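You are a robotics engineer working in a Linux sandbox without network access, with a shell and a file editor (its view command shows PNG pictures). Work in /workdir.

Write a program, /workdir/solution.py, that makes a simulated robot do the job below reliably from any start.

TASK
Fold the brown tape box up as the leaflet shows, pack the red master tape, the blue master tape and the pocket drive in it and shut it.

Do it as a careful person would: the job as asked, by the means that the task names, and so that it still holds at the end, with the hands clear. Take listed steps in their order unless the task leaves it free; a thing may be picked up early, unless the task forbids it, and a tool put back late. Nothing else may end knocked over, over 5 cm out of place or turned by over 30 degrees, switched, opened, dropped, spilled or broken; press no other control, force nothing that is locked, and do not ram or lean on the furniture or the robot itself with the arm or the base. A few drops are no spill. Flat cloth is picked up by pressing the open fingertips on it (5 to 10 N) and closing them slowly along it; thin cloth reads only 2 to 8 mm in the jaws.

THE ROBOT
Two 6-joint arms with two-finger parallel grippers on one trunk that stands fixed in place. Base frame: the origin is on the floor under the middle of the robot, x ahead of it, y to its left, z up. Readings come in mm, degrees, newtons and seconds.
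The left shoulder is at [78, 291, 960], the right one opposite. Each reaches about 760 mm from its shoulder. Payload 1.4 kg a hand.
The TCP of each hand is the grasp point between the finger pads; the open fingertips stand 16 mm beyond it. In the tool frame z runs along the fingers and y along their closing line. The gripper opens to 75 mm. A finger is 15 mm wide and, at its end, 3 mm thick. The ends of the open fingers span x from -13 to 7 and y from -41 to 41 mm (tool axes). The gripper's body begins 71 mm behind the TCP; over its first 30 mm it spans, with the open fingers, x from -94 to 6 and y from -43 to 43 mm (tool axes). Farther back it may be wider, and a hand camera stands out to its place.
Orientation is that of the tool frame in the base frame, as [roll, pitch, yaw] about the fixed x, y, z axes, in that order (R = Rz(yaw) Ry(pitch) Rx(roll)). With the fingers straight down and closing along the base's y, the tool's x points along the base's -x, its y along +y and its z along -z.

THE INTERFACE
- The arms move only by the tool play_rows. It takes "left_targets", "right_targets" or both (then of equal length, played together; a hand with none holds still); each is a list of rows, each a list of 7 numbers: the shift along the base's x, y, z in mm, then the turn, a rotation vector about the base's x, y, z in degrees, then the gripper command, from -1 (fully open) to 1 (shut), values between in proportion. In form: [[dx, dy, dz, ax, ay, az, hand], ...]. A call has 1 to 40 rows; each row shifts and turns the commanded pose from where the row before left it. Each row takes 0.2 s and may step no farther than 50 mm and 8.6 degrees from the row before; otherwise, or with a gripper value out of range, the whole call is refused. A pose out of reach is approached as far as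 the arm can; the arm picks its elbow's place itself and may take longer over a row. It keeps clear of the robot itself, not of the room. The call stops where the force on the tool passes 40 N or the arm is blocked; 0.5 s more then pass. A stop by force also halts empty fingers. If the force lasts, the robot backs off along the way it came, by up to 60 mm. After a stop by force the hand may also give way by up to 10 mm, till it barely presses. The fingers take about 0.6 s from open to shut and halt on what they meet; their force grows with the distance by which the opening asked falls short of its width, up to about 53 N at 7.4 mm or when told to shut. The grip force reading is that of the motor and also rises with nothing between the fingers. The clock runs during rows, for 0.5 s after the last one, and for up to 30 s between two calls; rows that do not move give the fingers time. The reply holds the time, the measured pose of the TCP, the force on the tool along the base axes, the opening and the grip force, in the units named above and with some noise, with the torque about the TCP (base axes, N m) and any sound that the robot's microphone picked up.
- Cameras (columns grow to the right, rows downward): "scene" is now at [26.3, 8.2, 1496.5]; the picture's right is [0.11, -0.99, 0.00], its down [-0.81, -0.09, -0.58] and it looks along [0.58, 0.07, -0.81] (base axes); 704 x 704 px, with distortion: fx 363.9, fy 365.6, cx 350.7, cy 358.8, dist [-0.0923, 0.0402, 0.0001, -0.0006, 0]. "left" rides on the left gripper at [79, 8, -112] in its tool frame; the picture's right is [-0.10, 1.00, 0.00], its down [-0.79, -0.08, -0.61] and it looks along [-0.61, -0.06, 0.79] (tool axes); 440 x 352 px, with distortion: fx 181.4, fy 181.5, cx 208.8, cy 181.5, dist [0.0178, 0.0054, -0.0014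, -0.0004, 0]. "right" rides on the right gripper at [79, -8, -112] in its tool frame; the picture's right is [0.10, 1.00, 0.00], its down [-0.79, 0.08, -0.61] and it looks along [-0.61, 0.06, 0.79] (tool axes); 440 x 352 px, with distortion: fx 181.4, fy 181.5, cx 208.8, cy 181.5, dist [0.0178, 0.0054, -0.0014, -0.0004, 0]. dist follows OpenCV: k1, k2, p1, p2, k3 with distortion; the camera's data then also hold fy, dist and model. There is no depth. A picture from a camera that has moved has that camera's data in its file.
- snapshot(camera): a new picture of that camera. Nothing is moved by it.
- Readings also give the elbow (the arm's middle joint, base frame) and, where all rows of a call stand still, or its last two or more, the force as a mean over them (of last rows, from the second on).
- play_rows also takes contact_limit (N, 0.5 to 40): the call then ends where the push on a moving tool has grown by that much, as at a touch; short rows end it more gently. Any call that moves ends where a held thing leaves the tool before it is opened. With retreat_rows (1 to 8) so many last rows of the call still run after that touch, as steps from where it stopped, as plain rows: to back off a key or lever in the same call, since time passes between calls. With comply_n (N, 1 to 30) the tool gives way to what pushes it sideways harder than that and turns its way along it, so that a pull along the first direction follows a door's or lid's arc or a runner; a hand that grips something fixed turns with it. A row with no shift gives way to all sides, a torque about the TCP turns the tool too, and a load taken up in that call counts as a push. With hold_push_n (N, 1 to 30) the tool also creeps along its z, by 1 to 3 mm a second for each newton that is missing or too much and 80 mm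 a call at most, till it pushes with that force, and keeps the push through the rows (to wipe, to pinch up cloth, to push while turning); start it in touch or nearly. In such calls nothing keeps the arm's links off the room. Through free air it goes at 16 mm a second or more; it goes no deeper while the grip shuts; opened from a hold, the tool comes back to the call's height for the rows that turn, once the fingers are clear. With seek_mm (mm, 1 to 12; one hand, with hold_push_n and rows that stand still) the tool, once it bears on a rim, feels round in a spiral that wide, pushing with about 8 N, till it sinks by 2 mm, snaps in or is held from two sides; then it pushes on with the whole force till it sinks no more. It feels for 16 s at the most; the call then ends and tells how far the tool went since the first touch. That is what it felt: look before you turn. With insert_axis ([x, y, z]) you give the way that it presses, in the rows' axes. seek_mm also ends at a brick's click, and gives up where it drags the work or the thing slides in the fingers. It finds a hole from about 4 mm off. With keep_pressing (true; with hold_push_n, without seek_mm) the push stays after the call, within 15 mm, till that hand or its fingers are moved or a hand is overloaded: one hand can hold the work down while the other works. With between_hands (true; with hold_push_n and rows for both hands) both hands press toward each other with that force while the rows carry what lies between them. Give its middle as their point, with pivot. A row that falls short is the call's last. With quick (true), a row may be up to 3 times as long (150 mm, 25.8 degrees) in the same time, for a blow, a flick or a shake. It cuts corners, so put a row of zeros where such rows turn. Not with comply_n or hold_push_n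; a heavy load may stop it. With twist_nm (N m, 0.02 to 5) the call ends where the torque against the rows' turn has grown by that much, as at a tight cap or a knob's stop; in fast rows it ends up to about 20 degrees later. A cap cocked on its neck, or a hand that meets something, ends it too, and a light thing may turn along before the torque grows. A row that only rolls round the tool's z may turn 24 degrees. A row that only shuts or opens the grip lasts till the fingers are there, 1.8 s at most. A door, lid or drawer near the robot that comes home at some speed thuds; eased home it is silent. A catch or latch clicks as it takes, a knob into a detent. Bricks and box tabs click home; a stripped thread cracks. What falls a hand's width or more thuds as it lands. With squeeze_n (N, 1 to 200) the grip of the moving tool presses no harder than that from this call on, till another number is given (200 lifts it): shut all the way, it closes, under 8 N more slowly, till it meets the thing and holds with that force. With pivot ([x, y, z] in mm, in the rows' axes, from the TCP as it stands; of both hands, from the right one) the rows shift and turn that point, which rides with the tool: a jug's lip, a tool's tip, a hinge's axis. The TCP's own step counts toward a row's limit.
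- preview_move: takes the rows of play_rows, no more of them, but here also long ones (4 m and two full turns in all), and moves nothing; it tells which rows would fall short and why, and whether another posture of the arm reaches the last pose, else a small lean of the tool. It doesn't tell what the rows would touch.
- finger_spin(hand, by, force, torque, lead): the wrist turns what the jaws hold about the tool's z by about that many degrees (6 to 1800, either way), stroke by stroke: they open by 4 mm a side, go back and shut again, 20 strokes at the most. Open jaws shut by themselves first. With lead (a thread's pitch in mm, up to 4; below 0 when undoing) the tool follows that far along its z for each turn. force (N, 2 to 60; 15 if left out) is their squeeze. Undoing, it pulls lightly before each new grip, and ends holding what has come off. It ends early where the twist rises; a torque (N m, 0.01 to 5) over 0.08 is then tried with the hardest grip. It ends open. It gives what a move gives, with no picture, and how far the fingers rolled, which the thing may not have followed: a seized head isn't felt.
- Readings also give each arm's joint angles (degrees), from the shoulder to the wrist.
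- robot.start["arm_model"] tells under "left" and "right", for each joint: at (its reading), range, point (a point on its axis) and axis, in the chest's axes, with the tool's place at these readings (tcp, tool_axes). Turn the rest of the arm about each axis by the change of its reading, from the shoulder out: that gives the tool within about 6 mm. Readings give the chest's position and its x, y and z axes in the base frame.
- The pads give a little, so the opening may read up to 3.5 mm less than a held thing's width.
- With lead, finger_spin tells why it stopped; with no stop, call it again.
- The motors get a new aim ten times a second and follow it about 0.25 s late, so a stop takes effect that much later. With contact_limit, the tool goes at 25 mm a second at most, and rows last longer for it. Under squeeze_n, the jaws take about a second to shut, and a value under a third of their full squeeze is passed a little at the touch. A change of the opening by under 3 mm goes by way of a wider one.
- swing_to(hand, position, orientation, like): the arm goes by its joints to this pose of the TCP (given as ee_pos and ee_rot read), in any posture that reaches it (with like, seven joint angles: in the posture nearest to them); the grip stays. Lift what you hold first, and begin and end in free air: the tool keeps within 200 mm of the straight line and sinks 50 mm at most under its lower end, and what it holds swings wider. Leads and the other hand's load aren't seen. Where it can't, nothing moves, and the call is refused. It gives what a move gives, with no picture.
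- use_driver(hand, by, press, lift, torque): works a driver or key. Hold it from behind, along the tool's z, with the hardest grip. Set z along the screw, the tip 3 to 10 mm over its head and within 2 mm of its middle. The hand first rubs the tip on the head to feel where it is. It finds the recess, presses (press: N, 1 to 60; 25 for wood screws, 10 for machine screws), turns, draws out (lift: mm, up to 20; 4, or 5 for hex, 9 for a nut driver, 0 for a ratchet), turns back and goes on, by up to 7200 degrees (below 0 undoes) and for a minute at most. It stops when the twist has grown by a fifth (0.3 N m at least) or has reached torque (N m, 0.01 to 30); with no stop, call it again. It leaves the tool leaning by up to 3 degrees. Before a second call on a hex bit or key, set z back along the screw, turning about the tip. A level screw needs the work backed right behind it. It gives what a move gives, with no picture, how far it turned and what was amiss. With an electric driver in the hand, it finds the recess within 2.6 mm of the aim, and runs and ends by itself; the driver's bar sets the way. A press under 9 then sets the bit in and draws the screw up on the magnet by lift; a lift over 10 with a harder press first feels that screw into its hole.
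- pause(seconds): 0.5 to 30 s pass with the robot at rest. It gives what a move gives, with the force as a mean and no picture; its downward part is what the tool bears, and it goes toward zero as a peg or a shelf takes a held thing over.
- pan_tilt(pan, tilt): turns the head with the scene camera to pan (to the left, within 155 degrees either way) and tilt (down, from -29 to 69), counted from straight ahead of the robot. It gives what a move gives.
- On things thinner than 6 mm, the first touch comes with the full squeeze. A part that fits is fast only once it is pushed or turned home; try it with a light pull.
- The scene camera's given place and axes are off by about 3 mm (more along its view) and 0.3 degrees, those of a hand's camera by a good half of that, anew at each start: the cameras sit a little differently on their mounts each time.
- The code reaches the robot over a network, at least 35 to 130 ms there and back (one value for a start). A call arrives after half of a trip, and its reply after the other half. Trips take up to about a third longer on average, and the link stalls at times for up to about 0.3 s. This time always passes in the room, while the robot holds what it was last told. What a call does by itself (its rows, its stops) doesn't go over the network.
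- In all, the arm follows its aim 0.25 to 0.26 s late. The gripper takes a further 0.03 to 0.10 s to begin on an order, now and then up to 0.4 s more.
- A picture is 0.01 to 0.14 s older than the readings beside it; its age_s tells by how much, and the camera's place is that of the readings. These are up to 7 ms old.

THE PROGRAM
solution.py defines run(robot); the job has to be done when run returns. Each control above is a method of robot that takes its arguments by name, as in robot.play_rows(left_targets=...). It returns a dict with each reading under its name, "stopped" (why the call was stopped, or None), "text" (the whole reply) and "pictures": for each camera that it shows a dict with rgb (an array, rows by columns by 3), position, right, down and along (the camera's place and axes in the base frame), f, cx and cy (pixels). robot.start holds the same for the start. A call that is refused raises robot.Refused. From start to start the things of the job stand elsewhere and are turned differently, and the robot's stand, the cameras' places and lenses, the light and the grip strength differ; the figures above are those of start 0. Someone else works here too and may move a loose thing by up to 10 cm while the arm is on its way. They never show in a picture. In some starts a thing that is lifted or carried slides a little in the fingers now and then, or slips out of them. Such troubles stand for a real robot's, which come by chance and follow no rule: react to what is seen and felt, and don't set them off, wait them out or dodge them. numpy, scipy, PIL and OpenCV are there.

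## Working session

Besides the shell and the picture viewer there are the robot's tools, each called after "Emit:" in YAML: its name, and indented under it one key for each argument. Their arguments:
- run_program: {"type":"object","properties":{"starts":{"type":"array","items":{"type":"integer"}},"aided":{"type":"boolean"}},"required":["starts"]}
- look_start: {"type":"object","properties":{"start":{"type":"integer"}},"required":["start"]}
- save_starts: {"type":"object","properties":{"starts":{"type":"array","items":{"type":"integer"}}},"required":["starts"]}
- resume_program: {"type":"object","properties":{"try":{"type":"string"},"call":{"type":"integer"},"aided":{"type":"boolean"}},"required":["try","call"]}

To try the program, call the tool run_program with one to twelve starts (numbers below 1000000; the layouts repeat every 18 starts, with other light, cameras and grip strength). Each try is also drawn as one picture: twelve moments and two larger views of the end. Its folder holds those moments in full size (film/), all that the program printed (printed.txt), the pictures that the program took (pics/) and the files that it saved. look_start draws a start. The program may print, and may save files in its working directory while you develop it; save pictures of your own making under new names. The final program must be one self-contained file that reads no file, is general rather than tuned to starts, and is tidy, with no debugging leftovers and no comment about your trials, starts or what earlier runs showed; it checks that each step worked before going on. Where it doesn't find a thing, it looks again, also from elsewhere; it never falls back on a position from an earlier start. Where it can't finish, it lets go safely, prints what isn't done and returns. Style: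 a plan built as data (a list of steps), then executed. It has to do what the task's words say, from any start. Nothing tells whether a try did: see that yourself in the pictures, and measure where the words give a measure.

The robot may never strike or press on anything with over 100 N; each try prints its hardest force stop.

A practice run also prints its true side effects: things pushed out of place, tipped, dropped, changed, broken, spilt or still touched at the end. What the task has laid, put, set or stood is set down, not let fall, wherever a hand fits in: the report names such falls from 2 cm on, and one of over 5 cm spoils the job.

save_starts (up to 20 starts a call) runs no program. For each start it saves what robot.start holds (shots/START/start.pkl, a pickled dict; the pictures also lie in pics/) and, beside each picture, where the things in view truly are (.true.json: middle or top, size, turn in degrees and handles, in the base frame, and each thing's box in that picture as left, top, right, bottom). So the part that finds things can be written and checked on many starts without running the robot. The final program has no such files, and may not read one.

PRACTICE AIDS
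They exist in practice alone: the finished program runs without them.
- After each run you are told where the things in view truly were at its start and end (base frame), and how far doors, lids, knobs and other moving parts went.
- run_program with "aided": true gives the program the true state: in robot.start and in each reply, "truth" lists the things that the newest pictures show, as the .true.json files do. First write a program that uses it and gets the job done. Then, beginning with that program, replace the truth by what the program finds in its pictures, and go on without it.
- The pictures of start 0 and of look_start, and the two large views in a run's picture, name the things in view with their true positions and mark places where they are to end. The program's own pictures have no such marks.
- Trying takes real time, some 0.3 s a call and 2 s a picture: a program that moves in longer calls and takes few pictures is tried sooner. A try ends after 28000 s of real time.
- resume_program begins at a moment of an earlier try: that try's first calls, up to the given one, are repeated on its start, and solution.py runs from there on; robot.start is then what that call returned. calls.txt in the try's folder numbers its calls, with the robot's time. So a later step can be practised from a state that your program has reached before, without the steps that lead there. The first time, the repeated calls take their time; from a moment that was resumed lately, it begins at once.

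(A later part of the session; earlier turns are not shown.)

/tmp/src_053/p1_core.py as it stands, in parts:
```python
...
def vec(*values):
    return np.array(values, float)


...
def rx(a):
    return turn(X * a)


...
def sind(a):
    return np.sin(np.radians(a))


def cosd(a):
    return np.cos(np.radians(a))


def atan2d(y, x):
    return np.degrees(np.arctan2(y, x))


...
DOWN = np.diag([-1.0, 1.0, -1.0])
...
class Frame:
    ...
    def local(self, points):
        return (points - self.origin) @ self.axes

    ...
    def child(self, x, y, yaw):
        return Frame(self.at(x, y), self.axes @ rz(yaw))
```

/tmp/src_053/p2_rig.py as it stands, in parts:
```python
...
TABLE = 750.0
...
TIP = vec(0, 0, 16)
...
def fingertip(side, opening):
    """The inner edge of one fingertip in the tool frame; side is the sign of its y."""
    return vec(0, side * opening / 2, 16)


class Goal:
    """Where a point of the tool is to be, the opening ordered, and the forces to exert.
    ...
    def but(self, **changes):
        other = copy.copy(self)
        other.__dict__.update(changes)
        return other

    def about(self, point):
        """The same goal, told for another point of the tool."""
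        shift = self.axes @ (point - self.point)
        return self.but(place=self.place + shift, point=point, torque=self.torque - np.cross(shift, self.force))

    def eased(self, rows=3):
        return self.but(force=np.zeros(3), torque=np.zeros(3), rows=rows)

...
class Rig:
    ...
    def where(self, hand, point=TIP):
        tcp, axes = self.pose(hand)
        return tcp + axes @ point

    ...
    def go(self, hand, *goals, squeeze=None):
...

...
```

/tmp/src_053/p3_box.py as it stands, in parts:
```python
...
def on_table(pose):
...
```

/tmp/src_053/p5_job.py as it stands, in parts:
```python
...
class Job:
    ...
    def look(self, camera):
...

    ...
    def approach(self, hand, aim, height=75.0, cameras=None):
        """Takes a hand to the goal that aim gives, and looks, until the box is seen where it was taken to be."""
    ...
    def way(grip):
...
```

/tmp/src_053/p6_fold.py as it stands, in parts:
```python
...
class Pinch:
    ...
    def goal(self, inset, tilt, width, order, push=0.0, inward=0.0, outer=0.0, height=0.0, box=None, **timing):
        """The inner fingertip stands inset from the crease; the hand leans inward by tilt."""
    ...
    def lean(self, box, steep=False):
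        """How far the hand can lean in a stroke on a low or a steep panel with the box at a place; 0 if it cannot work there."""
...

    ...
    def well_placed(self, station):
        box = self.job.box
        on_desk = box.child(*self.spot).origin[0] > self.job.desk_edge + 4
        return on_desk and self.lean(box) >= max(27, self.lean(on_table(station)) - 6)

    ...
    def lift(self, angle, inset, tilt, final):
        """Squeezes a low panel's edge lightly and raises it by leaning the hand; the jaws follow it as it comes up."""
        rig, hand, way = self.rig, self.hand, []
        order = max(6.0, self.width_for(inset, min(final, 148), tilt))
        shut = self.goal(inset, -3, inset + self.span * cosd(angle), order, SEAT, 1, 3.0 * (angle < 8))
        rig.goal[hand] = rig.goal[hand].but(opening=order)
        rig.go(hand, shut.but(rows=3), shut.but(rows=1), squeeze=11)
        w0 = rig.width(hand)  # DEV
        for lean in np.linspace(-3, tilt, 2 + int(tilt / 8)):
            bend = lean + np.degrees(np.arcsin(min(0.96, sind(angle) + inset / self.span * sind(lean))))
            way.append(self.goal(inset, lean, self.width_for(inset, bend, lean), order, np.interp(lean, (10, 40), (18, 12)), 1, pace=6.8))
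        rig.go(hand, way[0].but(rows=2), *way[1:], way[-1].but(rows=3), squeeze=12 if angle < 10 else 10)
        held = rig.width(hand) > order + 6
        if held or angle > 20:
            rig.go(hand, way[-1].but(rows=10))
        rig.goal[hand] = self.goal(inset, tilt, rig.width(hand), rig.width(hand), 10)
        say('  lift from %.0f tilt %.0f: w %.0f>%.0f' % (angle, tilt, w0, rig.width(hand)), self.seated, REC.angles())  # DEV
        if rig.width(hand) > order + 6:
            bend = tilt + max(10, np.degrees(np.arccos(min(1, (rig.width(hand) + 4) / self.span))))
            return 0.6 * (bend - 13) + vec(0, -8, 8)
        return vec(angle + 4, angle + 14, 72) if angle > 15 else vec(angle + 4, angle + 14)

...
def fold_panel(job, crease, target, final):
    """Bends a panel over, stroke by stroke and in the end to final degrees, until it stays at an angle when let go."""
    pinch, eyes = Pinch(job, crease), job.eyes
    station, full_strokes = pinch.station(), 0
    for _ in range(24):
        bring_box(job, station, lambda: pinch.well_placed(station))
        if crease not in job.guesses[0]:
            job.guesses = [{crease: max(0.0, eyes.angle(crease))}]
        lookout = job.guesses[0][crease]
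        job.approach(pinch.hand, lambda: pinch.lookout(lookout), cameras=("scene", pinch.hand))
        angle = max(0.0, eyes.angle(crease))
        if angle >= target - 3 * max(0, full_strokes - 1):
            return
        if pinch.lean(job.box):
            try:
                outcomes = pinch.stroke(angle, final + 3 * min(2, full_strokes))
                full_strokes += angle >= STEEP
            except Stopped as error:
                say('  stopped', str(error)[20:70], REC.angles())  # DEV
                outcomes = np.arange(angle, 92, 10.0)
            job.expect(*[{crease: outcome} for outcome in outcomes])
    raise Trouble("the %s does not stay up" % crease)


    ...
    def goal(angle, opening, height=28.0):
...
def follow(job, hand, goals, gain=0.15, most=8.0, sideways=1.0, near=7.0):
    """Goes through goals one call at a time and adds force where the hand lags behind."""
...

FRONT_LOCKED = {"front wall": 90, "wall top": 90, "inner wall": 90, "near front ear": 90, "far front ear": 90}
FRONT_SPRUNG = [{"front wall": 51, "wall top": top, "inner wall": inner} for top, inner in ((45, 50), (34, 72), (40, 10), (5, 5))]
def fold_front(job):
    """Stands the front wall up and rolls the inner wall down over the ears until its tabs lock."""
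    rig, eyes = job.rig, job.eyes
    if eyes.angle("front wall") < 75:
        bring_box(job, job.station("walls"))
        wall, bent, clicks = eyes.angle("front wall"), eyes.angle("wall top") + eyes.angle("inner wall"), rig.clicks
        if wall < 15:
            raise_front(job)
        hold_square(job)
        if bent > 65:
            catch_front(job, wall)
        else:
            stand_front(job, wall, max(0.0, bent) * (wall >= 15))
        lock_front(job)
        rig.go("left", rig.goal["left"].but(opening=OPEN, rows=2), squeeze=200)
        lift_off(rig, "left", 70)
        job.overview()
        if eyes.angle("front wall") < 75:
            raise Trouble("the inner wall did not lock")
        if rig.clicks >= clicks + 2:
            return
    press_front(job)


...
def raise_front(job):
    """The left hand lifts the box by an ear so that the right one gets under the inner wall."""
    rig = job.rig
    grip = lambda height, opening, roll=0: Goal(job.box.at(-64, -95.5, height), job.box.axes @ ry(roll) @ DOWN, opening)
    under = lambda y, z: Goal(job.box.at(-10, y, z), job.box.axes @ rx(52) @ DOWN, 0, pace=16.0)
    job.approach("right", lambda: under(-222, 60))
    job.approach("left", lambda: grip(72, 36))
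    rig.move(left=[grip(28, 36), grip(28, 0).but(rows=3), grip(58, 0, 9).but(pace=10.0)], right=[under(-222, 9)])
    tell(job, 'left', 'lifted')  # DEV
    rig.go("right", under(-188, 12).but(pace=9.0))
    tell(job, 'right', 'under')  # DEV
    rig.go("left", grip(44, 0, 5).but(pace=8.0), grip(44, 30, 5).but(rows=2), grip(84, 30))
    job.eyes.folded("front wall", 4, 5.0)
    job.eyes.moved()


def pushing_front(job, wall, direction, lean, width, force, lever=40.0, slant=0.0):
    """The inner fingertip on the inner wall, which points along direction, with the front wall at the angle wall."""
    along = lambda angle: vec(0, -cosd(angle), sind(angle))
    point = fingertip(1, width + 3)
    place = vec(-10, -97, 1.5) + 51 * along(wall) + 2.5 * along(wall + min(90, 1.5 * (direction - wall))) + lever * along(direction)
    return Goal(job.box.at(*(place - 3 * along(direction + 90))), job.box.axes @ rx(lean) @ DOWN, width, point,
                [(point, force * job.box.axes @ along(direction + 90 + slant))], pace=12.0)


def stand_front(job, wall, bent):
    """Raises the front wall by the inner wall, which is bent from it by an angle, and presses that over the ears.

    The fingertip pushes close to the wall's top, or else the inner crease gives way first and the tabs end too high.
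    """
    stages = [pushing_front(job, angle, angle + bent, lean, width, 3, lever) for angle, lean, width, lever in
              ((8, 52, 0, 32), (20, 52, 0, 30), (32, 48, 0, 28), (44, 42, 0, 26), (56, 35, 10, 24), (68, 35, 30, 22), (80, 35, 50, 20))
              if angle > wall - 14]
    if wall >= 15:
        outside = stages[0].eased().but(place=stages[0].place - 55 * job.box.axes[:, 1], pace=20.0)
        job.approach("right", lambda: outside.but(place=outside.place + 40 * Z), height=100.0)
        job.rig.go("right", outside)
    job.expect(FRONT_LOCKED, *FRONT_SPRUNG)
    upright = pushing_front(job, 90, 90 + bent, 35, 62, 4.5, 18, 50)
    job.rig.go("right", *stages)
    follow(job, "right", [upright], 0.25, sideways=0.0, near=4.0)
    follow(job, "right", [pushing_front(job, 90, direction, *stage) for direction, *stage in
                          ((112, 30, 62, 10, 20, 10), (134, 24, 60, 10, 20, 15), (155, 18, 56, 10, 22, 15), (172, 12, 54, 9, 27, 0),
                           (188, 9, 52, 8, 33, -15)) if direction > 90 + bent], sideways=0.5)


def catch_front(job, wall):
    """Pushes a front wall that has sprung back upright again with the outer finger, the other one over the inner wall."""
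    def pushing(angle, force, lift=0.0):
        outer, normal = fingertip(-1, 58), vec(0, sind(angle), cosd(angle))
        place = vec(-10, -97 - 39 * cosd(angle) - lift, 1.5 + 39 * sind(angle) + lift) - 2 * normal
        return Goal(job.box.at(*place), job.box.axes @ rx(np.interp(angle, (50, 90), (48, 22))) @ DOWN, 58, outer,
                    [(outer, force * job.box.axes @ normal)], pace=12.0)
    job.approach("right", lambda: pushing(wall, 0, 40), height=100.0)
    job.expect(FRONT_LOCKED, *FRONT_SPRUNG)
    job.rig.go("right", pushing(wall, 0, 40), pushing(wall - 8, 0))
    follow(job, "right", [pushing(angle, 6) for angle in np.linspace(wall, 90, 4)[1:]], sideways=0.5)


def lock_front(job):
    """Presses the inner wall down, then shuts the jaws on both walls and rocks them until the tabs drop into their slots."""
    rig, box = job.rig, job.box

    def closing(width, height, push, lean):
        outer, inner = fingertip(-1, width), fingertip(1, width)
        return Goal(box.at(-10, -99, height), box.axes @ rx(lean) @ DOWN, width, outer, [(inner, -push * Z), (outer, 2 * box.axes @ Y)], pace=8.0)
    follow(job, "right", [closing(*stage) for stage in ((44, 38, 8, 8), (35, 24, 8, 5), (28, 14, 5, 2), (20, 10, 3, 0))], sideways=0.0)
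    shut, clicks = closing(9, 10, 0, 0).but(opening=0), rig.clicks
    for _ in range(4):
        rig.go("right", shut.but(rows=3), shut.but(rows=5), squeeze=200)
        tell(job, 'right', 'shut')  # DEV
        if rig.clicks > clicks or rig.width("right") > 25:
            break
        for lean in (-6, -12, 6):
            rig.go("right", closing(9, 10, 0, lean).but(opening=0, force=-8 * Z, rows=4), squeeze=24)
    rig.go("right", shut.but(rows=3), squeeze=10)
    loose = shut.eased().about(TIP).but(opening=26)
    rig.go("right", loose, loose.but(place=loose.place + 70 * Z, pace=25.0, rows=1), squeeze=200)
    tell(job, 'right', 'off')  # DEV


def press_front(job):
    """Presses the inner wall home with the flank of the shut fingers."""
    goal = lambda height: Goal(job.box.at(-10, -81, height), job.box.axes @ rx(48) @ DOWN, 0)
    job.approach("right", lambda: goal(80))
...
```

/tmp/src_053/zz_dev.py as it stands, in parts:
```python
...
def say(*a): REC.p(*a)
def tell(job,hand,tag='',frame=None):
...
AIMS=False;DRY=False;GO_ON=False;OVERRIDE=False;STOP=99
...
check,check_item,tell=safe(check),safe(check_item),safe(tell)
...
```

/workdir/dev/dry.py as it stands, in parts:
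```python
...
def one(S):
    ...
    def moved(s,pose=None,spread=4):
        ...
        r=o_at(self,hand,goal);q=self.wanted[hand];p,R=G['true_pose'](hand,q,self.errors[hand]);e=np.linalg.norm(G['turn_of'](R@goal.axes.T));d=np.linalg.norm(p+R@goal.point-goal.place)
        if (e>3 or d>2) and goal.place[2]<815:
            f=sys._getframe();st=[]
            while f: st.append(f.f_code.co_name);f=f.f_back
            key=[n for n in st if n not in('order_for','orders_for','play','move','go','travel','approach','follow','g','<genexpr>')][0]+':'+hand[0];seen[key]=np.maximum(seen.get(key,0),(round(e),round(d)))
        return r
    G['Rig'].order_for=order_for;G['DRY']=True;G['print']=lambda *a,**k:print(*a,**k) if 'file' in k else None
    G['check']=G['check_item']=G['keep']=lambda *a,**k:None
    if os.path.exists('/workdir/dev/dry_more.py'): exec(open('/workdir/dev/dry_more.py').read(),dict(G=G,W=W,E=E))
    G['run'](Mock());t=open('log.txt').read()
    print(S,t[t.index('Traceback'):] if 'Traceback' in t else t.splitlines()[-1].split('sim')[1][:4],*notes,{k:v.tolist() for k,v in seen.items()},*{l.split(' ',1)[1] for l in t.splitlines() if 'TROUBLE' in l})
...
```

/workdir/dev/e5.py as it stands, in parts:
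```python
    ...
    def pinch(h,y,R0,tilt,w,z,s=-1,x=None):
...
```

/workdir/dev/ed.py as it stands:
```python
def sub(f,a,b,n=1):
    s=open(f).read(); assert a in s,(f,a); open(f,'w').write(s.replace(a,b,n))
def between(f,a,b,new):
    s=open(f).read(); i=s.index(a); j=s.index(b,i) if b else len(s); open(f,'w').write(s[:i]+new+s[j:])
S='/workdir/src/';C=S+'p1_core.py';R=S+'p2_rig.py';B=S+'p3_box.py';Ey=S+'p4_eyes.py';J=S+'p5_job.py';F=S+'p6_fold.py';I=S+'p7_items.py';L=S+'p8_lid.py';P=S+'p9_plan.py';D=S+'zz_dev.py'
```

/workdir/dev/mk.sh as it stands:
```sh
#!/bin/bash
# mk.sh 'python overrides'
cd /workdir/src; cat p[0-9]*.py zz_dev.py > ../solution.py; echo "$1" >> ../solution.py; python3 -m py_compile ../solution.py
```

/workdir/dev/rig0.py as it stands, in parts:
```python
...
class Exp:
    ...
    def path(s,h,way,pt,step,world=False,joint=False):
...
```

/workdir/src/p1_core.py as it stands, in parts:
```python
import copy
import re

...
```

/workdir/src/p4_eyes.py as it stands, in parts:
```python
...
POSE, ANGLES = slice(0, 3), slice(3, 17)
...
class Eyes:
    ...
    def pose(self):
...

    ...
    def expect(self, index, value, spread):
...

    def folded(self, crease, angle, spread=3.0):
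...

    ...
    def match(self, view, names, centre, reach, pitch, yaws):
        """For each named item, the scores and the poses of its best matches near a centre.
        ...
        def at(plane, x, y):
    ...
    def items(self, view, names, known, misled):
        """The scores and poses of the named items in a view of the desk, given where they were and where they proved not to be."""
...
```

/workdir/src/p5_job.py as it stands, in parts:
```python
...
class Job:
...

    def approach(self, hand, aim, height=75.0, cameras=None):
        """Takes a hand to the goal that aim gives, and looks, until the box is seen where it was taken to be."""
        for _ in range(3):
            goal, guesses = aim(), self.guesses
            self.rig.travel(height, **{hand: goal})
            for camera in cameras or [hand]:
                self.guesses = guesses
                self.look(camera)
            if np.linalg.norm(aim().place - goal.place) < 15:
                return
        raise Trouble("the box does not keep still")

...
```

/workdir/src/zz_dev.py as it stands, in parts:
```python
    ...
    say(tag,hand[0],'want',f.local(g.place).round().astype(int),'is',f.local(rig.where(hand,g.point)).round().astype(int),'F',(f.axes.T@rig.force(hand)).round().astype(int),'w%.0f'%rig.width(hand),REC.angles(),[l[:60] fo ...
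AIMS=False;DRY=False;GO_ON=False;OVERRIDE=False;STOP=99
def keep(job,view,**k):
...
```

```bash
cd /workdir; time python3 dev/lifts.py 53 18 63 71 | cut -c1-150; python3 dev/calls.py 53 18:510-513 18:620-627 18:747-751| cut -c1-200
```

```text
18
92 fs  0> 0 i-20,-0.8 o 54,-5.6 F -5  1 18 | i-14,-1.9 o 50,-5.1 F  1 -1 17 | i-13,-1.8 o -7, 5.5 F  2  0  7 w 64 y-3
102 fs  0> 0 i-20,-0.7 o 54,-5.1 F -3  0 18 | i-15,-2.0 o 50,-5.2 F -1  0 18 | i-18,-1.9 o-11, 5.0 F  2 -1  8 w 66 y-2
112 fs  0> 0 i-20,-0.6 o 54,-5.1 F -4  0 17 | i-14,-1.9 o 51,-5.1 F  2 -1 16 | i-13,-2.0 o -6, 5.2 F  3 -1  7 w 64 y-1
122 fs  0> 1 i-21,-0.7 o 53,-5.5 F -6  0 18 | i-12,-1.5 o 51,-4.5 F  2  0 16 | i-13,-1.5 o -6, 6.0 F  2  1  8 w 63 y-2
132 fs  1> 7 i-17,-1.6 o 56,-5.5 F -3  0 19 | i-13,-1.4 o 51,-4.3 F  3 -1 16 | i-14,-1.3 o -7, 6.7 F  1  0  8 w 64 y-0
142 fs  7> 9 i-19,-1.2 o 56,-5.7 F -5  0 17 | i-14,-2.1 o 51,-5.1 F  2 -1 16 | i-16,-1.1 o-11, 5.2 F  1  0  8 w 65 y-1
153 fs  9>32 i-20,-0.3 o 55,-4.7 F -8 -1 13 | i -8,-1.2 o 50,-3.1 F  4  1 13 | i -8, 4.6 o 17,38.5 F  1  0 -1 w 57 y-0
226 ns  0>10 i-13,-0.4 o 62,-3.6 F  1  0 19 | i-13,-0.5 o 53,-4.3 F  4 -1 17 | i -8, 0.5 o 13,13.6 F  2 -1 10 w 66 y0
237 ns 10>19 i-15,-0.6 o 60,-3.9 F  1 -1 14 | i-15,-0.2 o 52,-3.9 F  2  0 14 | i -7, 0.9 o 32,26.8 F  4 -1 11 w 67 y3
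248 ns 19>27 i-17,-0.4 o 58,-4.0 F  1  0 16 | i-16,-0.4 o 49,-4.0 F  2 -1 15 | i -6, 0.4 o 32,24.0 F  3 -3 13 w 66 y1
259 ns 27>35 i-18,-0.5 o 57,-3.6 F  0  0 14 | i-18,-0.6 o 45,-4.0 F  2 -1 14 | i -9, 0.5 o 25,21.8 F  3 -1 13 w 64 y2
513 fw  0> 0 i-24,-1.5 o 50,-5.1 F -5 -1 19 | i-22,-1.7 o 42,-4.4 F  1  0 16 | i-28,-2.9 o-20, 5.4 F  2  0  6 w 64 y-1
523 fw  0> 0 i-24,-1.8 o 50,-5.5 F -5  0 18 | i-21,-1.9 o 42,-4.5 F -1  0 17 | i-29,-3.1 o-21, 5.9 F  2  0  8 w 63 y-1
533 fw  0> 0 i-23,-1.2 o 51,-5.2 F -4 -1 20 | i-20,-2.0 o 42,-4.8 F  2  0 16 | i-17, 3.5 o -9,13.2 F  1 -1 -1 w 62 y2
544 fw  0> 0 i-24,-1.5 o 50,-5.5 F -4  0 17 | i-19,-2.0 o 43,-4.7 F  1  0 15 | i-17, 3.2 o -9,13.2 F  0  1  0 w 62 y1
555 fw  0> 0 i-23,-1.9 o 51,-5.8 F -6 -1 18 | i-19,-2.2 o 44,-4.9 F  2 -1 16 | i-18, 2.9 o-10,12.6 F  0 -1  0 w 63 y2
566 fw  0> 0 i-22,-1.1 o 51,-5.7 F -4 -1 17 | i-17,-2.4 o 44,-5.4 F  2 -1 16 | i-11, 4.0 o -3,14.4 F  0  0  0 w 61 y3
577 fw  0> 0 i-23,-1.4 o 51,-5.4 F -3 -1 21 | i-18,-2.2 o 45,-5.0 F  0  0 16 | i-18, 3.1 o-10,12.7 F  0  1  0 w 63 y1
588 fw  0> 4 i-23,-1.4 o 50,-5.4 F -3 -1 20 | i-19,-1.9 o 43,-4.5 F  2  0 17 | i-26,-3.0 o-17, 6.4 F  2  1  8 w 63 y-1
598 fw  4>13 i-26,-0.8 o 48,-5.1 F -5 -2 17 | i-19,-2.6 o 43,-5.5 F -3  0 15 | i-14, 5.0 o -5,16.3 F  1 -1  1 w 63 y1
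609 fw 13>13 i-27,-1.4 o 47,-5.4 F -2 -1 14 | i-20,-2.2 o 40,-4.5 F  2  0 13 | i-19, 3.1 o-11,14.1 F  1  0  0 w 60 y-1
625 fw 13>14 i-25,-0.5 o 49,-4.4 F -4 -1 15 | i-18,-2.0 o 44,-4.4 F  1 -1 14 | i-18, 3.2 o -9,14.7 F  0  0  1 w 62 y-1
641 fw 14>15 i-28,-1.0 o 46,-4.9 F -5 -2 16 | i-23,-1.3 o 41,-4.2 F  2 -1 13 | i-22, 4.6 o-13,16.1 F  1  0 -1 w 65 y1
657 fw 15>16 i-30,-0.3 o 44,-4.5 F -5  0 14 | i-21,-1.4 o 40,-3.7 F  0 -1 13 | i-31,-3.8 o-23, 6.3 F  2  0  8 w 62 y0
672 fw 16>17 i-28,-0.7 o 46,-4.5 F -5  0 12 | i-24,-1.1 o 41,-3.9 F  3  0 13 | i-32,-3.7 o-23, 6.8 F  0  0 10 w 64 y1
687 fw 17>17 i-24,-0.2 o 50,-3.8 F -5  1 14 | i-20,-1.1 o 44,-3.8 F  0 -1 12 | i-28,-3.1 o-19, 7.9 F  3  0  8 w 64 y-2
702 fw 17>17 i-29,-0.4 o 45,-4.0 F -6  0 18 | i-22,-0.7 o 41,-2.7 F  0  0 12 | i-31,-2.8 o-22, 7.7 F -1 -1  7 w 63 y0
717 fw 17>17 i-28,-0.3 o 46,-3.8 F -6 -1 17 | i-20,-1.1 o 42,-3.1 F  1  0 12 | i-24,-0.6 o-11, 6.6 F  3  0  4 w 62 y0
736 fw 17>17 i-25,-1.3 o 49,-4.6 F -3 -1 14 | i-19,-0.9 o 45,-3.3 F  1 -1 11 | i-27,-2.5 o-18, 8.2 F  2  0  8 w 63 y-1
751 fw 17>18 i-29,-0.8 o 45,-4.7 F -4  0 14 | i-22,-1.0 o 41,-3.0 F  0  0 14 | i-31,-1.7 o-21, 9.4 F  2 -1  9 w 63 y-1
766 fw 18>20 i-27,-0.8 o 48,-4.3 F -4  0 13 | i-19,-0.6 o 43,-2.4 F  3  0 12 | i-27,-0.5 o-18,10.4 F  1  0  6 w 62 y-1
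782 fw 20>30 i-28,-0.8 o 46,-3.7 F -3  0 14 | i-26,-0.7 o 42,-3.3 F  1  0 14 | i-27, 0.7 o -4,30.5 F  4  0 10 w 68 y-1
63
81 fs  0> 9 i-19, 3.7 o 55, 0.1 F -5  0 20 | i-15, 3.6 o 53, 1.0 F  2  0 18 | i-17,10.1 o-12,16.0 F  2  0  7 w 68 y3
91 fs  9>17 i-19, 3.9 o 56, 0.3 F -7  0 20 | i-14, 3.7 o 52, 1.1 F  1  0 16 | i-17, 9.6 o-10,18.1 F  2 -1  6 w 66 y1
102 fs 17>37 i-19, 4.4 o 55, 0.7 F -4 -1 16 | i-15, 3.8 o 49, 1.3 F  2 -1 14 | i-16, 9.5 o 11,45.9 F  4  0 12 w 64 y0
217 ns  0>15 i-13, 5.2 o 61, 3.2 F -3 -2 23 | i-16,15.6 o 59,11.8 F  0  0 -1 | i-19,16.9 o 56,12.8 F  0 -1  0 w 69 y5
228 ns 15>31 i-20, 5.7 o 55, 3.5 F -4  0 18 | i-14, 5.4 o 52, 3.5 F  2  0 18 | i-13, 5.3 o 22,36.6 F -1  2 12 w 66 y7
467 fw  0> 6 i-22, 4.0 o 52, 0.2 F -4 -1 22 | i-17, 3.5 o 46, 1.0 F  1  0 19 | i-19, 7.3 o-12,16.2 F  1  0 10 w 64 y-2
477 fw  6>11 i-28, 4.6 o 46, 0.4 F -5 -1 16 | i-21, 3.5 o 44, 0.7 F  1  0 14 | i-22, 7.4 o-13,17.5 F  2  0 11 w 65 y1
487 fw 11>17 i-27, 4.4 o 47, 0.6 F -4  0 14 | i-21, 3.6 o 44, 1.1 F  0  0 16 | i-13,15.1 o -5,26.2 F  0  1  0 w 65 y2
499 fw 17>33 i-27, 4.1 o 47, 0.3 F -5 -1 16 | i-22, 3.6 o 43, 1.2 F  1 -1 15 | i-19, 8.3 o  3,39.6 F  3  1 12 w 64 y0
550 nw  1>15 i-20, 6.5 o 54, 2.9 F -3  0 23 | i-15, 5.2 o 49, 2.8 F  3  0 21 | i-15, 5.2 o -5,12.9 F -1 -1  8 w 64 y4
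561 nw 15>40 i-23, 5.3 o 52, 2.7 F -3 -1 20 | i-20, 5.1 o 45, 2.8 F  2  0 19 | i-18, 4.3 o 12,32.8 F  5 -2 11 w 65 y0
602 ff  0>15 i-16, 3.3 o 59, 1.7 F -2  2 21 | i-13, 3.7 o 48, 1.8 F  1  0 19 | i-12, 5.3 o  3,25.4 F  2  1 12 w 62 y-5
613 ff 15>40 i-26, 3.0 o 49, 1.5 F -1  1 17 | i-24, 3.2 o 43, 1.6 F  2  0 14 | i-20, 5.6 o  2,36.0 F  6  2 13 w 67 y-5
71
111 fs  0> 5 i-17,-1.0 o 58,-4.9 F -2 -1 18 | i-15,-0.9 o 52,-4.0 F  2  0 15 | i-16, 3.3 o-10,11.1 F -2 -2 13 w 68 y-3
135 fs  5>13 i-23, 0.4 o 52,-4.6 F -6  1 17 | i-16,-0.9 o 49,-4.0 F  1  0 15 | i-15, 2.8 o -7,11.5 F  3 -1  8 w 65 y-1
146 fs 13>32 i-21, 1.5 o 53,-2.7 F -5  2 14 | i-16, 0.4 o 49,-2.5 F  3 -1 14 | i-16, 3.0 o 11,39.1 F  4  0 11 w 65 y-4
198 ns  0>12 i-12, 2.2 o 62,-1.3 F  2  1 19 | i-13, 2.1 o 53,-2.1 F  4 -1 17 | i -4, 3.6 o  9,11.1 F -3  2 10 w 66 y4
209 ns 12>12 i-14, 2.6 o 61,-0.6 F  1  0 16 | i-14, 2.8 o 52,-0.6 F  3  0 15 | i -4, 2.4 o 16,14.6 F  1 -1 13 w 66 y3
223 ns 12>20 i-13, 1.8 o 62,-1.0 F  0  0 16 | i-17,15.2 o 58,11.4 F  0  2  0 | i-21,16.1 o 53,12.1 F  2 -1  0 w 71 y2
234 ns 20>28 i-20, 2.0 o 55,-1.0 F  2 -1 15 | i-18, 2.3 o 50,-1.1 F  2 -1 15 | i-11, 2.6 o 28,24.5 F  4 -3 14 w 68 y3
535 fw  0> 0 i-26, 0.1 o 48,-3.7 F -2  0 19 | i-23, 0.4 o 42,-2.6 F  3 -1 17 | i-28, 2.7 o-21,10.9 F  3  0  9 w 65 y1
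545 fw  0> 3 i-25, 0.0 o 49,-4.0 F -3 -1 19 | i-22,-0.0 o 41,-2.8 F  2  1 16 | i-28, 2.9 o-21,11.3 F  3  0  7 w 64 y-0
555 fw  3>14 i-31, 1.0 o 43,-3.8 F -5 -1 16 | i-24,-0.1 o 38,-3.1 F  3  0 16 | i-29, 3.1 o-19,14.5 F  2 -1  7 w 62 y2
566 fw 14>31 i-29, 1.3 o 46,-2.6 F -4  0 15 | i-22, 1.1 o 41,-1.1 F  4  1 14 | i-32, 1.2 o -9,31.2 F  4 -1 10 w 63 y1
631 nw  0>17 i-15, 2.3 o 59,-0.6 F  1  0 19 | i-20,17.9 o 55,13.9 F  0  1 -1 | i-26,17.2 o 49,12.9 F  2 -1  0 w 63 y-2
642 nw 17>28 i-18, 2.5 o 57,-0.9 F  0  1 16 | i-19, 3.1 o 45,-0.5 F  3  1 16 | i-11, 2.8 o 20,23.8 F  2  2 12 w 64 y1
705 ff  0>17 i-15, 0.0 o 59,-1.9 F -3 -2 20 | i-14,-0.2 o 48,-2.2 F  1  1 17 | i-10, 2.3 o  5,21.7 F  3  0 10 w 62 y-1
716 ff 17>42 i-27,-0.3 o 47,-2.0 F  0  2 15 | i-25, 0.0 o 42,-1.7 F  2  0 16 | i-18, 2.3 o  4,32.4 F  4  2 10 w 67 y-1
18 #510 l 6/6  tip [102 255  12] q [ -5  56  68  63  90 -95] ord-q [0 0 0 0 0 0] lag [-2  0 -4] F [0 0 2] w75
18 #511 l 6/6  tip [102 254  -3] q [ -6  57  70  59  90 -95] ord-q [ 0  6  2 -4 -4 -1] lag [-16 -14 -53] F [-5 -1 19] w74
18 #512 l 4/4  tip [ 99 255  -3] q [ -6  56  72  58  90 -95] ord-q [ 0  5  2 -2 -4  0] lag [-22 -13 -45] F [ 1  0 16] w64
18 #513 l 26/26  tip [ 66 253   3] q [ -9  38 145 -47  83 -95] ord-q [ 0  3  2  9 -1  2] lag [-58 -10 -50] F [2 0 6] w11
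18 #622 l 6/6  tip [ 96 254  12] q [ -5  52  76  59  90 -92] ord-q [0 1 0 0 0 0] lag [-1  1 -3] F [ 1  0 -1] w75
18 #623 l 6/6  tip [ 98 253  -2] q [ -5  54  76  57  90 -92] ord-q [ 0  4  1 -5 -3 -1] lag [ -3  -8 -38] F [-4 -1 15] w74
18 #624 l 4/4  tip [ 99 253  -3] q [ -5  53  77  55  90 -92] ord-q [ 0  4  2 -2 -3  0] lag [-15  -8 -35] F [ 1 -1 14] w62
18 #625 l 26/26  the arm was blocked ( tip [ 74 252  11] q [ -6  37 148 -54  86 -93] ord-q [ 0  3  3 12  0  3] lag [-72  -8 -60] F [0 0 1] w15
18 #626 l 17/17  tip [ 91 253  62] q [ -5  49  69  71  90 -92] ord-q [ 0 -2  0 -1  0 -1] lag [ 9  3 12] F [ 0  0 -1] w75
18 #627 l 3/3  tip [101 254  64] q [ -5  48  70  67  90 -92] ord-q [ 0 -1  0 -2  0  0] lag [8 0 8] F [1 0 0] w75
18 #748 l 6/6  tip [ 97 256  13] q [  8  41  96  49  89 -71] ord-q [0 0 0 0 0 0] lag [-3 -2 -4] F [1 0 0] w75
18 #749 l 6/6  tip [ 96 253  -3] q [  8  43  97  46  89 -71] ord-q [ 0  3  1 -6 -2  0] lag [  3  -6 -29] F [-4 -1 14] w74
18 #750 l 4/4  tip [ 98 253  -2] q [  8  42  98  45  89 -71] ord-q [ 0  3  2 -3 -3  0] lag [-10  -8 -28] F [ 0  0 14] w63
18 #751 l 26/26  tip [ 64 252   5] q [ 22  34 157 -52 114 -68] ord-q [ 0  3  1  7 -2  2] lag [-42   9 -33] F [2 0 9] w15
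real	0m36.204s
user	1m8.237s
sys	0m1.120s
```

```bash
cd /workdir; cat > /tmp/blk.py <<'E'
import pickle,glob,numpy as np,re
np.set_printoptions(suppress=True,precision=0,linewidth=200)
for f in sorted(glob.glob('runs/05[0-3]_start*/log.pkl')):
    L=pickle.load(open(f,'rb'));k=0
    for n,(name,a,o) in enumerate(L):
        s=str(o.get('stopped'))
        if 'blocked' in s and k<3:
            k+=1;h='left' if 'left_targets' in a else 'right'
            print(f[5:17],n,s[:150],np.array(o[h+'_joint angles'])[[0,1,3,4,5,6]])
E
python3 /tmp/blk.py | head -40
cat > /tmp/lst.py <<'E'
import re,glob,collections
S=collections.defaultdict(list)
for f in sorted(glob.glob('runs/05[1-3]_start*/log.txt')):
    c=None
    for l in open(f):
        m=re.match(r'#(\d+) ===== fold up the (\w+ ?\w*) t',l)
        if m: c=m[2]
        m=re.match(r'#(\d+)   lift from (\d+) tilt (\d+): w (\d+)>(\d+)',l)
        if m: S[f[5:17],c].append(m[2])
for k,v in S.items(): print(*k,' '.join(v))
E
python3 /tmp/lst.py
```

```text
050_start35/ 165 stopped in row 39 (left hand): the arm was blocked (hand on something outside); the commanded pose is now the measured one [ 34.  36. 121. -12. 113. -54.]
050_start35/ 180 stopped in row 39 (left hand): the arm was blocked (hand on something outside); the commanded pose is now the measured one [ 40.  27. 138. -22. 112. -56.]
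051_start36/ 90 stopped in row 26 (left hand): the arm was blocked (hand on something outside); the commanded pose is now the measured one [ 31.  40. 138. -47.  97. -84.]
051_start36/ 112 stopped in row 26 (left hand): the arm was blocked (hand on something outside); the commanded pose is now the measured one [ 31.  41. 138. -47.  98. -84.]
051_start36/ 124 stopped in row 26 (left hand): the arm was blocked (hand on something outside); the commanded pose is now the measured one [ 31.  40. 139. -50.  98. -84.]
051_start50/ 555 stopped in row 8 (left hand): the arm was blocked (hand on something outside); the commanded pose is now the measured one [45. 50. 60. 56. 91. 43.]
051_start53/ 340 stopped in row 26 (left hand): the arm was blocked (hand on something outside); the commanded pose is now the measured one [-11.  36. 154. -69.  83. -93.]
052_start18/ 32 stopped in row 2 (right hand): the arm was blocked (hand on something outside); the commanded pose is now the measured one [ 15.  50. 103. -20.  86. -92.]
052_start18/ 41 stopped in row 29 (right hand): the arm was blocked (hand on something outside); the commanded pose is now the measured one [ 10.  44. 100.  10.  84. -95.]
052_start18/ 42 stopped in row 4 (right hand): the arm was blocked (hand on something outside); the commanded pose is now the measured one [ 11.  44.  99.  12.  87. -92.]
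052_start20/ 376 stopped in row 26 (left hand): the arm was blocked (hand on something outside); the commanded pose is now the measured one [ -6.  37. 160. -70.  96. -85.]
052_start20/ 392 stopped in row 26 (left hand): the arm was blocked (hand on something outside); the commanded pose is now the measured one [ -6.  41. 164. -77.  96. -84.]
052_start71/ 31 stopped in row 29 (right hand): the arm was blocked (hand on something outside); the commanded pose is now the measured one [ 17.  47. 107. -19.  90. -88.]
053_start18/ 44 stopped in row 26 (right hand): the arm was blocked; the commanded pose is now the measured one [ 24.  52.  97. -16.  95. -84.]
053_start18/ 152 stopped in row 26 (left hand): the arm was blocked (hand on something outside); the commanded pose is now the measured one [ 30.  40. 134. -44.  98. -84.]
053_start18/ 164 stopped in row 26 (left hand): the arm was blocked (hand on something outside); the commanded pose is now the measured one [ 30.  40. 139. -48.  99. -84.]
053_start63/ 487 stopped in row 26 (left hand): the arm was blocked (hand on something outside); the commanded pose is now the measured one [ -6.  39. 155. -65.  95. -83.]
053_start63/ 499 stopped in row 10 (left hand): the arm was blocked; the commanded pose is now the measured one [ -4.  39. 158. -70.  98. -82.]
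053_start71/ 56 stopped in row 26 (right hand): the arm was blocked (hand on something outside); the commanded pose is now the measured one [ 18.  51.  98. -14.  92. -87.]
053_start71/ 57 stopped in row 4 (right hand): the arm was blocked (hand on something outside); the commanded pose is now the measured one [ 18.  51.  97. -12.  92. -87.]
053_start71/ 581 stopped in row 26 (left hand): the arm was blocked (hand on something outside); the commanded pose is now the measured one [-10.  37. 156. -71.  82. -93.]
051_start36/ far side 2
051_start36/ near side 2 15 31
051_start45/ far side 0 9 33
051_start48/ far side 0 6 10 36
051_start48/ near side 1 8 13 25 38
051_start50/ far side 0 6 28 48
051_start50/ near side 0 10 29 44
051_start50/ far wing 0 12 10 10 9 16 36
051_start50/ near wing 0 12 36
051_start50/ flap 0 8 33
051_start53/ far side 0 9 16 38
051_start53/ near side 0 13 27 37
051_start53/ far wing 0 4 30
051_start53/ near wing 1 17 33
051_start53/ flap 0 15 38
052_start18/ far side 0 9 29
052_start20/ far side 0 4 18 37
052_start20/ near side 0 10 24 40
052_start20/ far wing 0 1 1 8 16 27 15 14 12 12 11 11 11 11 10 10 10 10 13 10 17 36
052_start20/ near wing 0 1 15 34
052_start20/ flap 0 18
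052_start63/ far side 0 11 17 41
052_start63/ near side 1 13 26 42
052_start63/ far wing 0 15 19 42
052_start66/ far side 0 3 6 8 33
052_start66/ near side 0 0 11 24 38
052_start68/ far side 0 10 34
052_start68/ near side 0 3 12 29 41
052_start68/ far wing 0 4 6 7 7 7 7 8 7 7 7 23 14 12 13 32
052_start68/ near wing 0 0 2 32
052_start68/ flap 0 14
052_start71/ far side 0 9 12 31
053_start18/ far side 0 0 0 0 1 7 9 30
053_start18/ near side 2 10 19 25 35
053_start18/ far wing 0 0 0 1 1 1 2 1 7 13 13 13 14 15 16 16 16 17 16 17 18 29
053_start20/ far side 0 4 0 4 16 35
053_start63/ far side 0 7 16 37
053_start63/ near side 0 13 31 47
053_start63/ far wing 0 11 11 15 31
053_start63/ near wing 0 14 39
053_start63/ flap 0 15 41
053_start66/ far side 0 3 10 36
053_start66/ near side 1 6 14 25 38
053_start68/ far side 0 9 29
053_start68/ near side 0 26 43
053_start71/ far side 0 4 13 31
053_start71/ near side 2 13 13 19 27 29
053_start71/ far wing 0 0 2 13 29
053_start71/ near wing 1 13 27 32
053_start71/ flap 0 14 41
```

```bash
cd /workdir; cat > /tmp/e1.py <<'E'
import sys;sys.path.insert(0,'/workdir/dev')
from ed import *
# --- front wall
between(F,'def stand_front(','def catch_front(','''def stand_front(job, wall, bent):
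    """Raises the front wall by the inner wall, which is bent from it by an angle."""
    stages = [pushing_front(job, angle, angle + bent, lean, width, 3, lever) for angle, lean, width, lever in
              ((8, 52, 0, 34), (20, 52, 0, 32), (32, 48, 0, 30), (44, 42, 0, 28), (56, 35, 10, 26), (68, 35, 30, 25), (80, 35, 50, 24))
              if angle > wall - 14]
    if wall >= 15:
        outside = stages[0].eased().but(place=stages[0].place - 55 * job.box.axes[:, 1], pace=20.0)
        job.approach("right", lambda: outside.but(place=outside.place + 40 * Z), height=100.0)
        job.rig.go("right", outside)
    job.expect(FRONT_LOCKED, *FRONT_SPRUNG)
    job.rig.go("right", *stages)
    follow(job, "right", [pushing_front(job, 90, 90 + bent, 35, 62, 4.0, 24)], 0.3, sideways=0.0, near=3.5)


def bend_over(job, bent):
    """Cranks the inner wall over the ears, pushing square to it wherever it has got to; says whether it lies level.

    The fingertip stays close to the wall's top, or else the inner crease gives way first and the tabs end too high.
    At the end it slides out toward the tabs. The first push, against the ears, tells where the wall truly stands.
    """
    rig, box = job.rig, job.box
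    tip = lambda: box.local(rig.where("right", rig.goal["right"].point))
    rig.go("right", rig.goal["right"].but(force=rig.goal["right"].force + 2 * box.axes @ upright_from(180 + bent), rows=3))
    rise = tip()[2] - WALL_TOP[2]
    error = np.clip(tip()[1] - WALL_TOP[1] - (rise * sind(bent + 5) - 4) / cosd(bent + 5), -12, 12)
    hinge, moment, outward, last = WALL_TOP + error * Y, 170.0, 0.0, 0.0
    job.eyes.state[POSE][:2] += 0.7 * error * box.axes[:2, 1]
    say('  hinge error %.0f' % error)  # DEV
    for _ in range(18):
        _, y, z = tip() - hinge
        radius, angle = np.hypot(y, z), atan2d(z, -y) % 360
        direction = angle + np.degrees(4 / radius)
        tell(job, 'right', 'd%.0f r%.0f m%.0f o%.0f' % (direction, radius, moment, outward))  # DEV
        if direction > 180 and radius > 31:
            return True
        wanted = np.interp(direction, (160, 180), (26, 37))
        moment, last = moment + 35 * (direction < min(last + 4, 180)), direction
        outward = np.clip(0.5 * outward + 0.3 * (wanted - radius), -2, 7)
        push = min(moment / radius, np.interp(direction, (170, 185), (12, 7)))
        width = np.interp(direction, (112, 188), (62, 52))
        point = fingertip(1, width + 3)
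        place = hinge + (radius + np.clip(wanted - radius, -4, 8)) * upright_from(min(angle + 13, 183))
        force = push * upright_from(direction + 95) + outward * upright_from(direction + 5)
        rig.go("right", Goal(box.at(*place), box.axes @ rx(np.interp(direction, (90, 180), (35, 9))) @ DOWN, width, point,
                             [(point, box.axes @ force)], pace=8.0, rows=2))
    return False


''')
between(F,'def pushing_front(','def stand_front(','''def upright_from(angle):
    """The direction, in the box's frame, of a front wall that is raised by an angle."""
    return vec(0, -cosd(angle), sind(angle))


def pushing_front(job, wall, direction, lean, width, force, lever):
    """The inner fingertip on the inner wall, which points along direction, with the front wall at the angle wall."""
    point, normal = fingertip(1, width + 3), upright_from(direction + 90)
    top = vec(-10, -97, 1.5) + 51 * upright_from(wall) + 2.5 * upright_from(wall + min(90, 1.5 * (direction - wall)))
    return Goal(job.box.at(*(top + lever * upright_from(direction) - 3 * normal)), job.box.axes @ rx(lean) @ DOWN, width, point,
                [(point, force * job.box.axes @ normal)], pace=12.0)


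''')
sub(F,'FRONT_LOCKED = {','WALL_TOP = vec(-10, -97, 52.5)\nFRONT_LOCKED = {')
sub(F,'''        if bent > 65:
            catch_front(job, wall)
        else:
            stand_front(job, wall, max(0.0, bent) * (wall >= 15))
        lock_front(job)
''','''        if bent > 78:
            catch_front(job, wall)
        else:
            bent = max(0.0, bent) * (wall >= 15)
            stand_front(job, wall, bent)
        if bent > 78 or bend_over(job, bent):
            lock_front(job)
        leave_front(rig)
''')
sub(F,'''    rig.go("right", shut.but(rows=3), squeeze=10)
    loose = shut.eased().about(TIP).but(opening=26)
    rig.go("right", loose, loose.but(place=loose.place + 70 * Z, pace=25.0, rows=1), squeeze=200)
    tell(job, 'right', 'off')  # DEV
''','''    rig.go("right", shut.but(rows=3), squeeze=10)


def leave_front(rig):
    loose = rig.goal["right"].eased().about(TIP)
    loose = loose.but(opening=max(26, loose.opening))
    rig.go("right", loose, loose.but(place=vec(*loose.place[:2], TABLE + 118), pace=25.0, rows=1), squeeze=200)
    tell(JOB, 'right', 'off')  # DEV
''')
sub(F,'''    job.eyes.folded("front wall", 4, 5.0)
    job.eyes.moved()''','''    job.eyes.folded("front wall", 4, 5.0)
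    job.eyes.moved(spread=10.0)''')
# --- placement
sub(F,'''        on_desk = box.child(*self.spot).origin[0] > self.job.desk_edge + 4
        return on_desk and self.lean(box) >= max(27, self.lean(on_table(station)) - 6)''',
'''        on_desk = min(box.child(*self.spot).origin[0] - 4, box.origin[0] - 50) > self.job.desk_edge
        near = np.all(np.abs(self.job.eyes.pose - station) < (40, 70, 20))
        return on_desk and near and self.lean(box) >= max(27, self.lean(on_table(station)) - 6)''')
sub(J,'''            for camera in cameras or [hand]:
                self.guesses = guesses
                self.look(camera)
''','''            if from_above:
                with contextlib.suppress(Trouble):
                    self.look("scene")
                self.guesses = guesses
            self.look(hand)
''')
sub(J,'def approach(self, hand, aim, height=75.0, cameras=None):','def approach(self, hand, aim, height=75.0, from_above=False):')
sub(F,'cameras=("scene", pinch.hand))','from_above=True)')
sub(C,'import copy\n','import contextlib\nimport copy\n')
E
python3 /tmp/e1.py; grep -n "cameras" src/*.py | head; cat dev/dry.py | head -80
```

```text
src/p4_eyes.py:153:    """A Kalman filter over the box's pose, its creases, and the errors of the arms and cameras."""
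import pickle,json,os,sys,types,numpy as np
os.makedirs('/tmp/dry',exist_ok=True);os.chdir('/tmp/dry')
EDGE={9:150,**{s:200 for s in(1,2,8,11,12,14)},4:250,16:250,6:350,17:350}
def one(S):
    M=types.ModuleType('sol');G=M.__dict__
    exec(compile(open('/workdir/solution.py').read(),'solution.py','exec'),G);vec=G['vec']
    T=json.load(open(f'/workdir/shots/{S}/pics/000_scene.true.json'))['things']
    b=[t for t in T if t['name']=='brown tape box'][0];its=sorted([t for t in T if 'box' not in t['name']],key=lambda t:'drive' not in t['name'])
    W=dict(pose=vec(*b['centre'][:2],b['yaw']),items={n:vec(*t['centre'][:2],t['yaw']) for n,t in zip(G['ITEMS'],its)},held=None,ang={});notes=[]
    for n in G['ITEMS']: W['items'].setdefault(n,vec(500,-200,0))
    class Mock:
        class Refused(Exception):pass
        def __init__(s):
            s.start=pickle.load(open(f'/workdir/shots/{S}/start.pkl','rb'))
            s.P={h:list(G['forward'](h,np.array(s.start[h+'_joint angles'])[[0,1,3,4,5,6]])[:2]) for h in('left','right')};s.o=dict(s.start,stopped=None,text='')
        def play_rows(s,**k):
            o=dict(s.o)
            for h in('left','right'):
                rows=k.get(h+'_targets') or []
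                for r in rows:
                    assert len(rows)<=40 and np.linalg.norm(r[:3])<=50 and np.linalg.norm(r[3:6])<=8.6 and abs(r[6])<=1,r
                    s.P[h]=[s.P[h][0]+r[:3],G['turn'](r[3:6])@s.P[h][1]];q,e=G['inverse'](h,*s.P[h])
                    o[h+'_joint angles']=[*q[:2],0,*q[2:]];o[h+'_grip_width']=37.5*(1-r[6])
                    if h=='right' and r[6]==1 and W['held']: o[h+'_grip_width']=G['ITEMS'][W['held']][1]
            o['time']+=.2*max(len(k.get(h+'_targets') or []) for h in('left','right'))+.6;s.o=o;return dict(o)
        def swing_to(s,hand,position,orientation,like=None):
            s.P[hand]=[np.array(position),G['Rotation'].from_euler('xyz',orientation,degrees=True).as_matrix()];return s.play_rows(**{hand+'_targets':[[0]*6+[1-s.o[hand+'_grip_width']/37.5]]})
        def pause(s,seconds):s.o['time']+=seconds;return dict(s.o)
        def pan_tilt(s,**k):return dict(s.o)
        def snapshot(s,camera):return dict(pictures={camera:s.start['pictures'][camera]},time=s.o['time'])
    E=G['Eyes']
    def fit(s,v,g=({},),**k):
        s.state[:3]=W['pose']
        for crease,a in g[0].items(): s.folded(crease,W['ang'].get(crease,a))
        return True
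    E.fit=E.locate=fit;E.take=lambda s,c:types.SimpleNamespace(camera=c);E.desk_edge=lambda s,v:EDGE.get(S,300)
    om=E.moved
    def moved(s,pose=None,spread=4):
        if pose is not None: W['pose']=pose.copy()
    E.moved=moved
    E.items=lambda s,v,names,*a,**k:{n:(.6,W['items'][n].copy()) for n in names}
    def refine(s,v,n,*a,**k):
        if v.camera=='right': W['held']=n
        return .6,W['items'][n].copy()
    E.refine=refine
    def wrapf(name,after,holder=None):
        f=getattr(holder,name) if holder else G[name]
        def g(*a,**k): r=f(*a,**k);after(*a,**k);return r
        setattr(holder,name,g) if holder else G.__setitem__(name,g)
    def slid(rig,hand,goal,shift,*a):
        if hand=='left': notes.append('dragbox');W['pose'][:2]+=shift[:2]
        else: W['items'][W['held']][:2]+=shift[:2];notes.append('drag')
        W['held']=None
    def put(job,n,goal,*a): W['items'][n]=vec(*goal.place[:2],0);W['held']=None;notes.append('put')
    def stroked(p,a,*_):
        c=[n for n,v in G['PINCHES'].items() if v[0]==p.spot][0];W['ang'][c]=5 if a<2 else 22 if a<15 else 40 if a<30 else 65 if a<55 else 98
        if a<2: notes.append('%s:%d'%(G['SHORT'][c],p.lean(p.job.box)))
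    wrapf('slide',slid);wrapf('set_down',put);wrapf('stroke',stroked,G['Pinch'])
    o_at=G['Rig'].order_for;seen={}
    def order_for(self,hand,goal):
        r=o_at(self,hand,goal);q=self.wanted[hand];p,R=G['true_pose'](hand,q,self.errors[hand]);e=np.linalg.norm(G['turn_of'](R@goal.axes.T));d=np.linalg.norm(p+R@goal.point-goal.place)
        if (e>3 or d>2) and goal.place[2]<815:
            f=sys._getframe();st=[]
            while f: st.append(f.f_code.co_name);f=f.f_back
            key=[n for n in st if n not in('order_for','orders_for','play','move','go','travel','approach','follow','g','<genexpr>')][0]+':'+hand[0];seen[key]=np.maximum(seen.get(key,0),(round(e),round(d)))
        return r
    G['Rig'].order_for=order_for;G['DRY']=True;G['print']=lambda *a,**k:print(*a,**k) if 'file' in k else None
    G['check']=G['check_item']=G['keep']=lambda *a,**k:None
    if os.path.exists('/workdir/dev/dry_more.py'): exec(open('/workdir/dev/dry_more.py').read(),dict(G=G,W=W,E=E))
    G['run'](Mock());t=open('log.txt').read()
    print(S,t[t.index('Traceback'):] if 'Traceback' in t else t.splitlines()[-1].split('sim')[1][:4],*notes,{k:v.tolist() for k,v in seen.items()},*{l.split(' ',1)[1] for l in t.splitlines() if 'TROUBLE' in l})
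for S in map(int,sys.argv[1:]) if sys.argv[1:] else range(18): one(S)
```

```bash
cd /workdir; cat > /tmp/e2.py <<'E'
import sys;sys.path.insert(0,'/workdir/dev')
from ed import *
sub(F,'''        rig.go(hand, way[0].but(rows=2), *way[1:], way[-1].but(rows=3), squeeze=12 if angle < 10 else 10)
''','''        for goal in ([way[0].but(rows=2), *way[1:]] if TRACE else []):  # DEV
            rig.go(hand, goal, squeeze=TRACE + 2 * (angle < 10))  # DEV
            tell(self.job, hand, 'lean%.0f' % np.degrees(np.arccos(-rig.pose(hand)[1][2, 2])), self.job.box.child(*self.spot))  # DEV
        if TRACE: way = way[-1:]  # DEV
        rig.go(hand, way[0].but(rows=2), *way[1:], way[-1].but(rows=3), squeeze=12 if angle < 10 else 10)
''')
sub(D,'AIMS=False;','TRACE=0;AIMS=False;')
E
python3 /tmp/e2.py; dev/mk.sh 'OVERRIDE=2;GO_ON=False;ATTEMPTS=2;TRACE=10 if START in (18,20) else 17
PLAN[2:]=[PLAN[6]]
_fp=Pinch.stroke
def stroke(s,a,f):
    s.k=s.__dict__.get("k",0)+1
    if a>27 or s.k>5: raise SystemError
    return _fp(s,a,f)
Pinch.stroke=stroke'; python3 dev/dry.py 0
```

```text
0  378 drag put drag drag put dragbox dragbox dragbox dragbox dragbox dragbox dragbox dragbox dragbox dragbox dragbox dragbox dragbox dragbox {} TROUBLE the box would not slide into place 
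```

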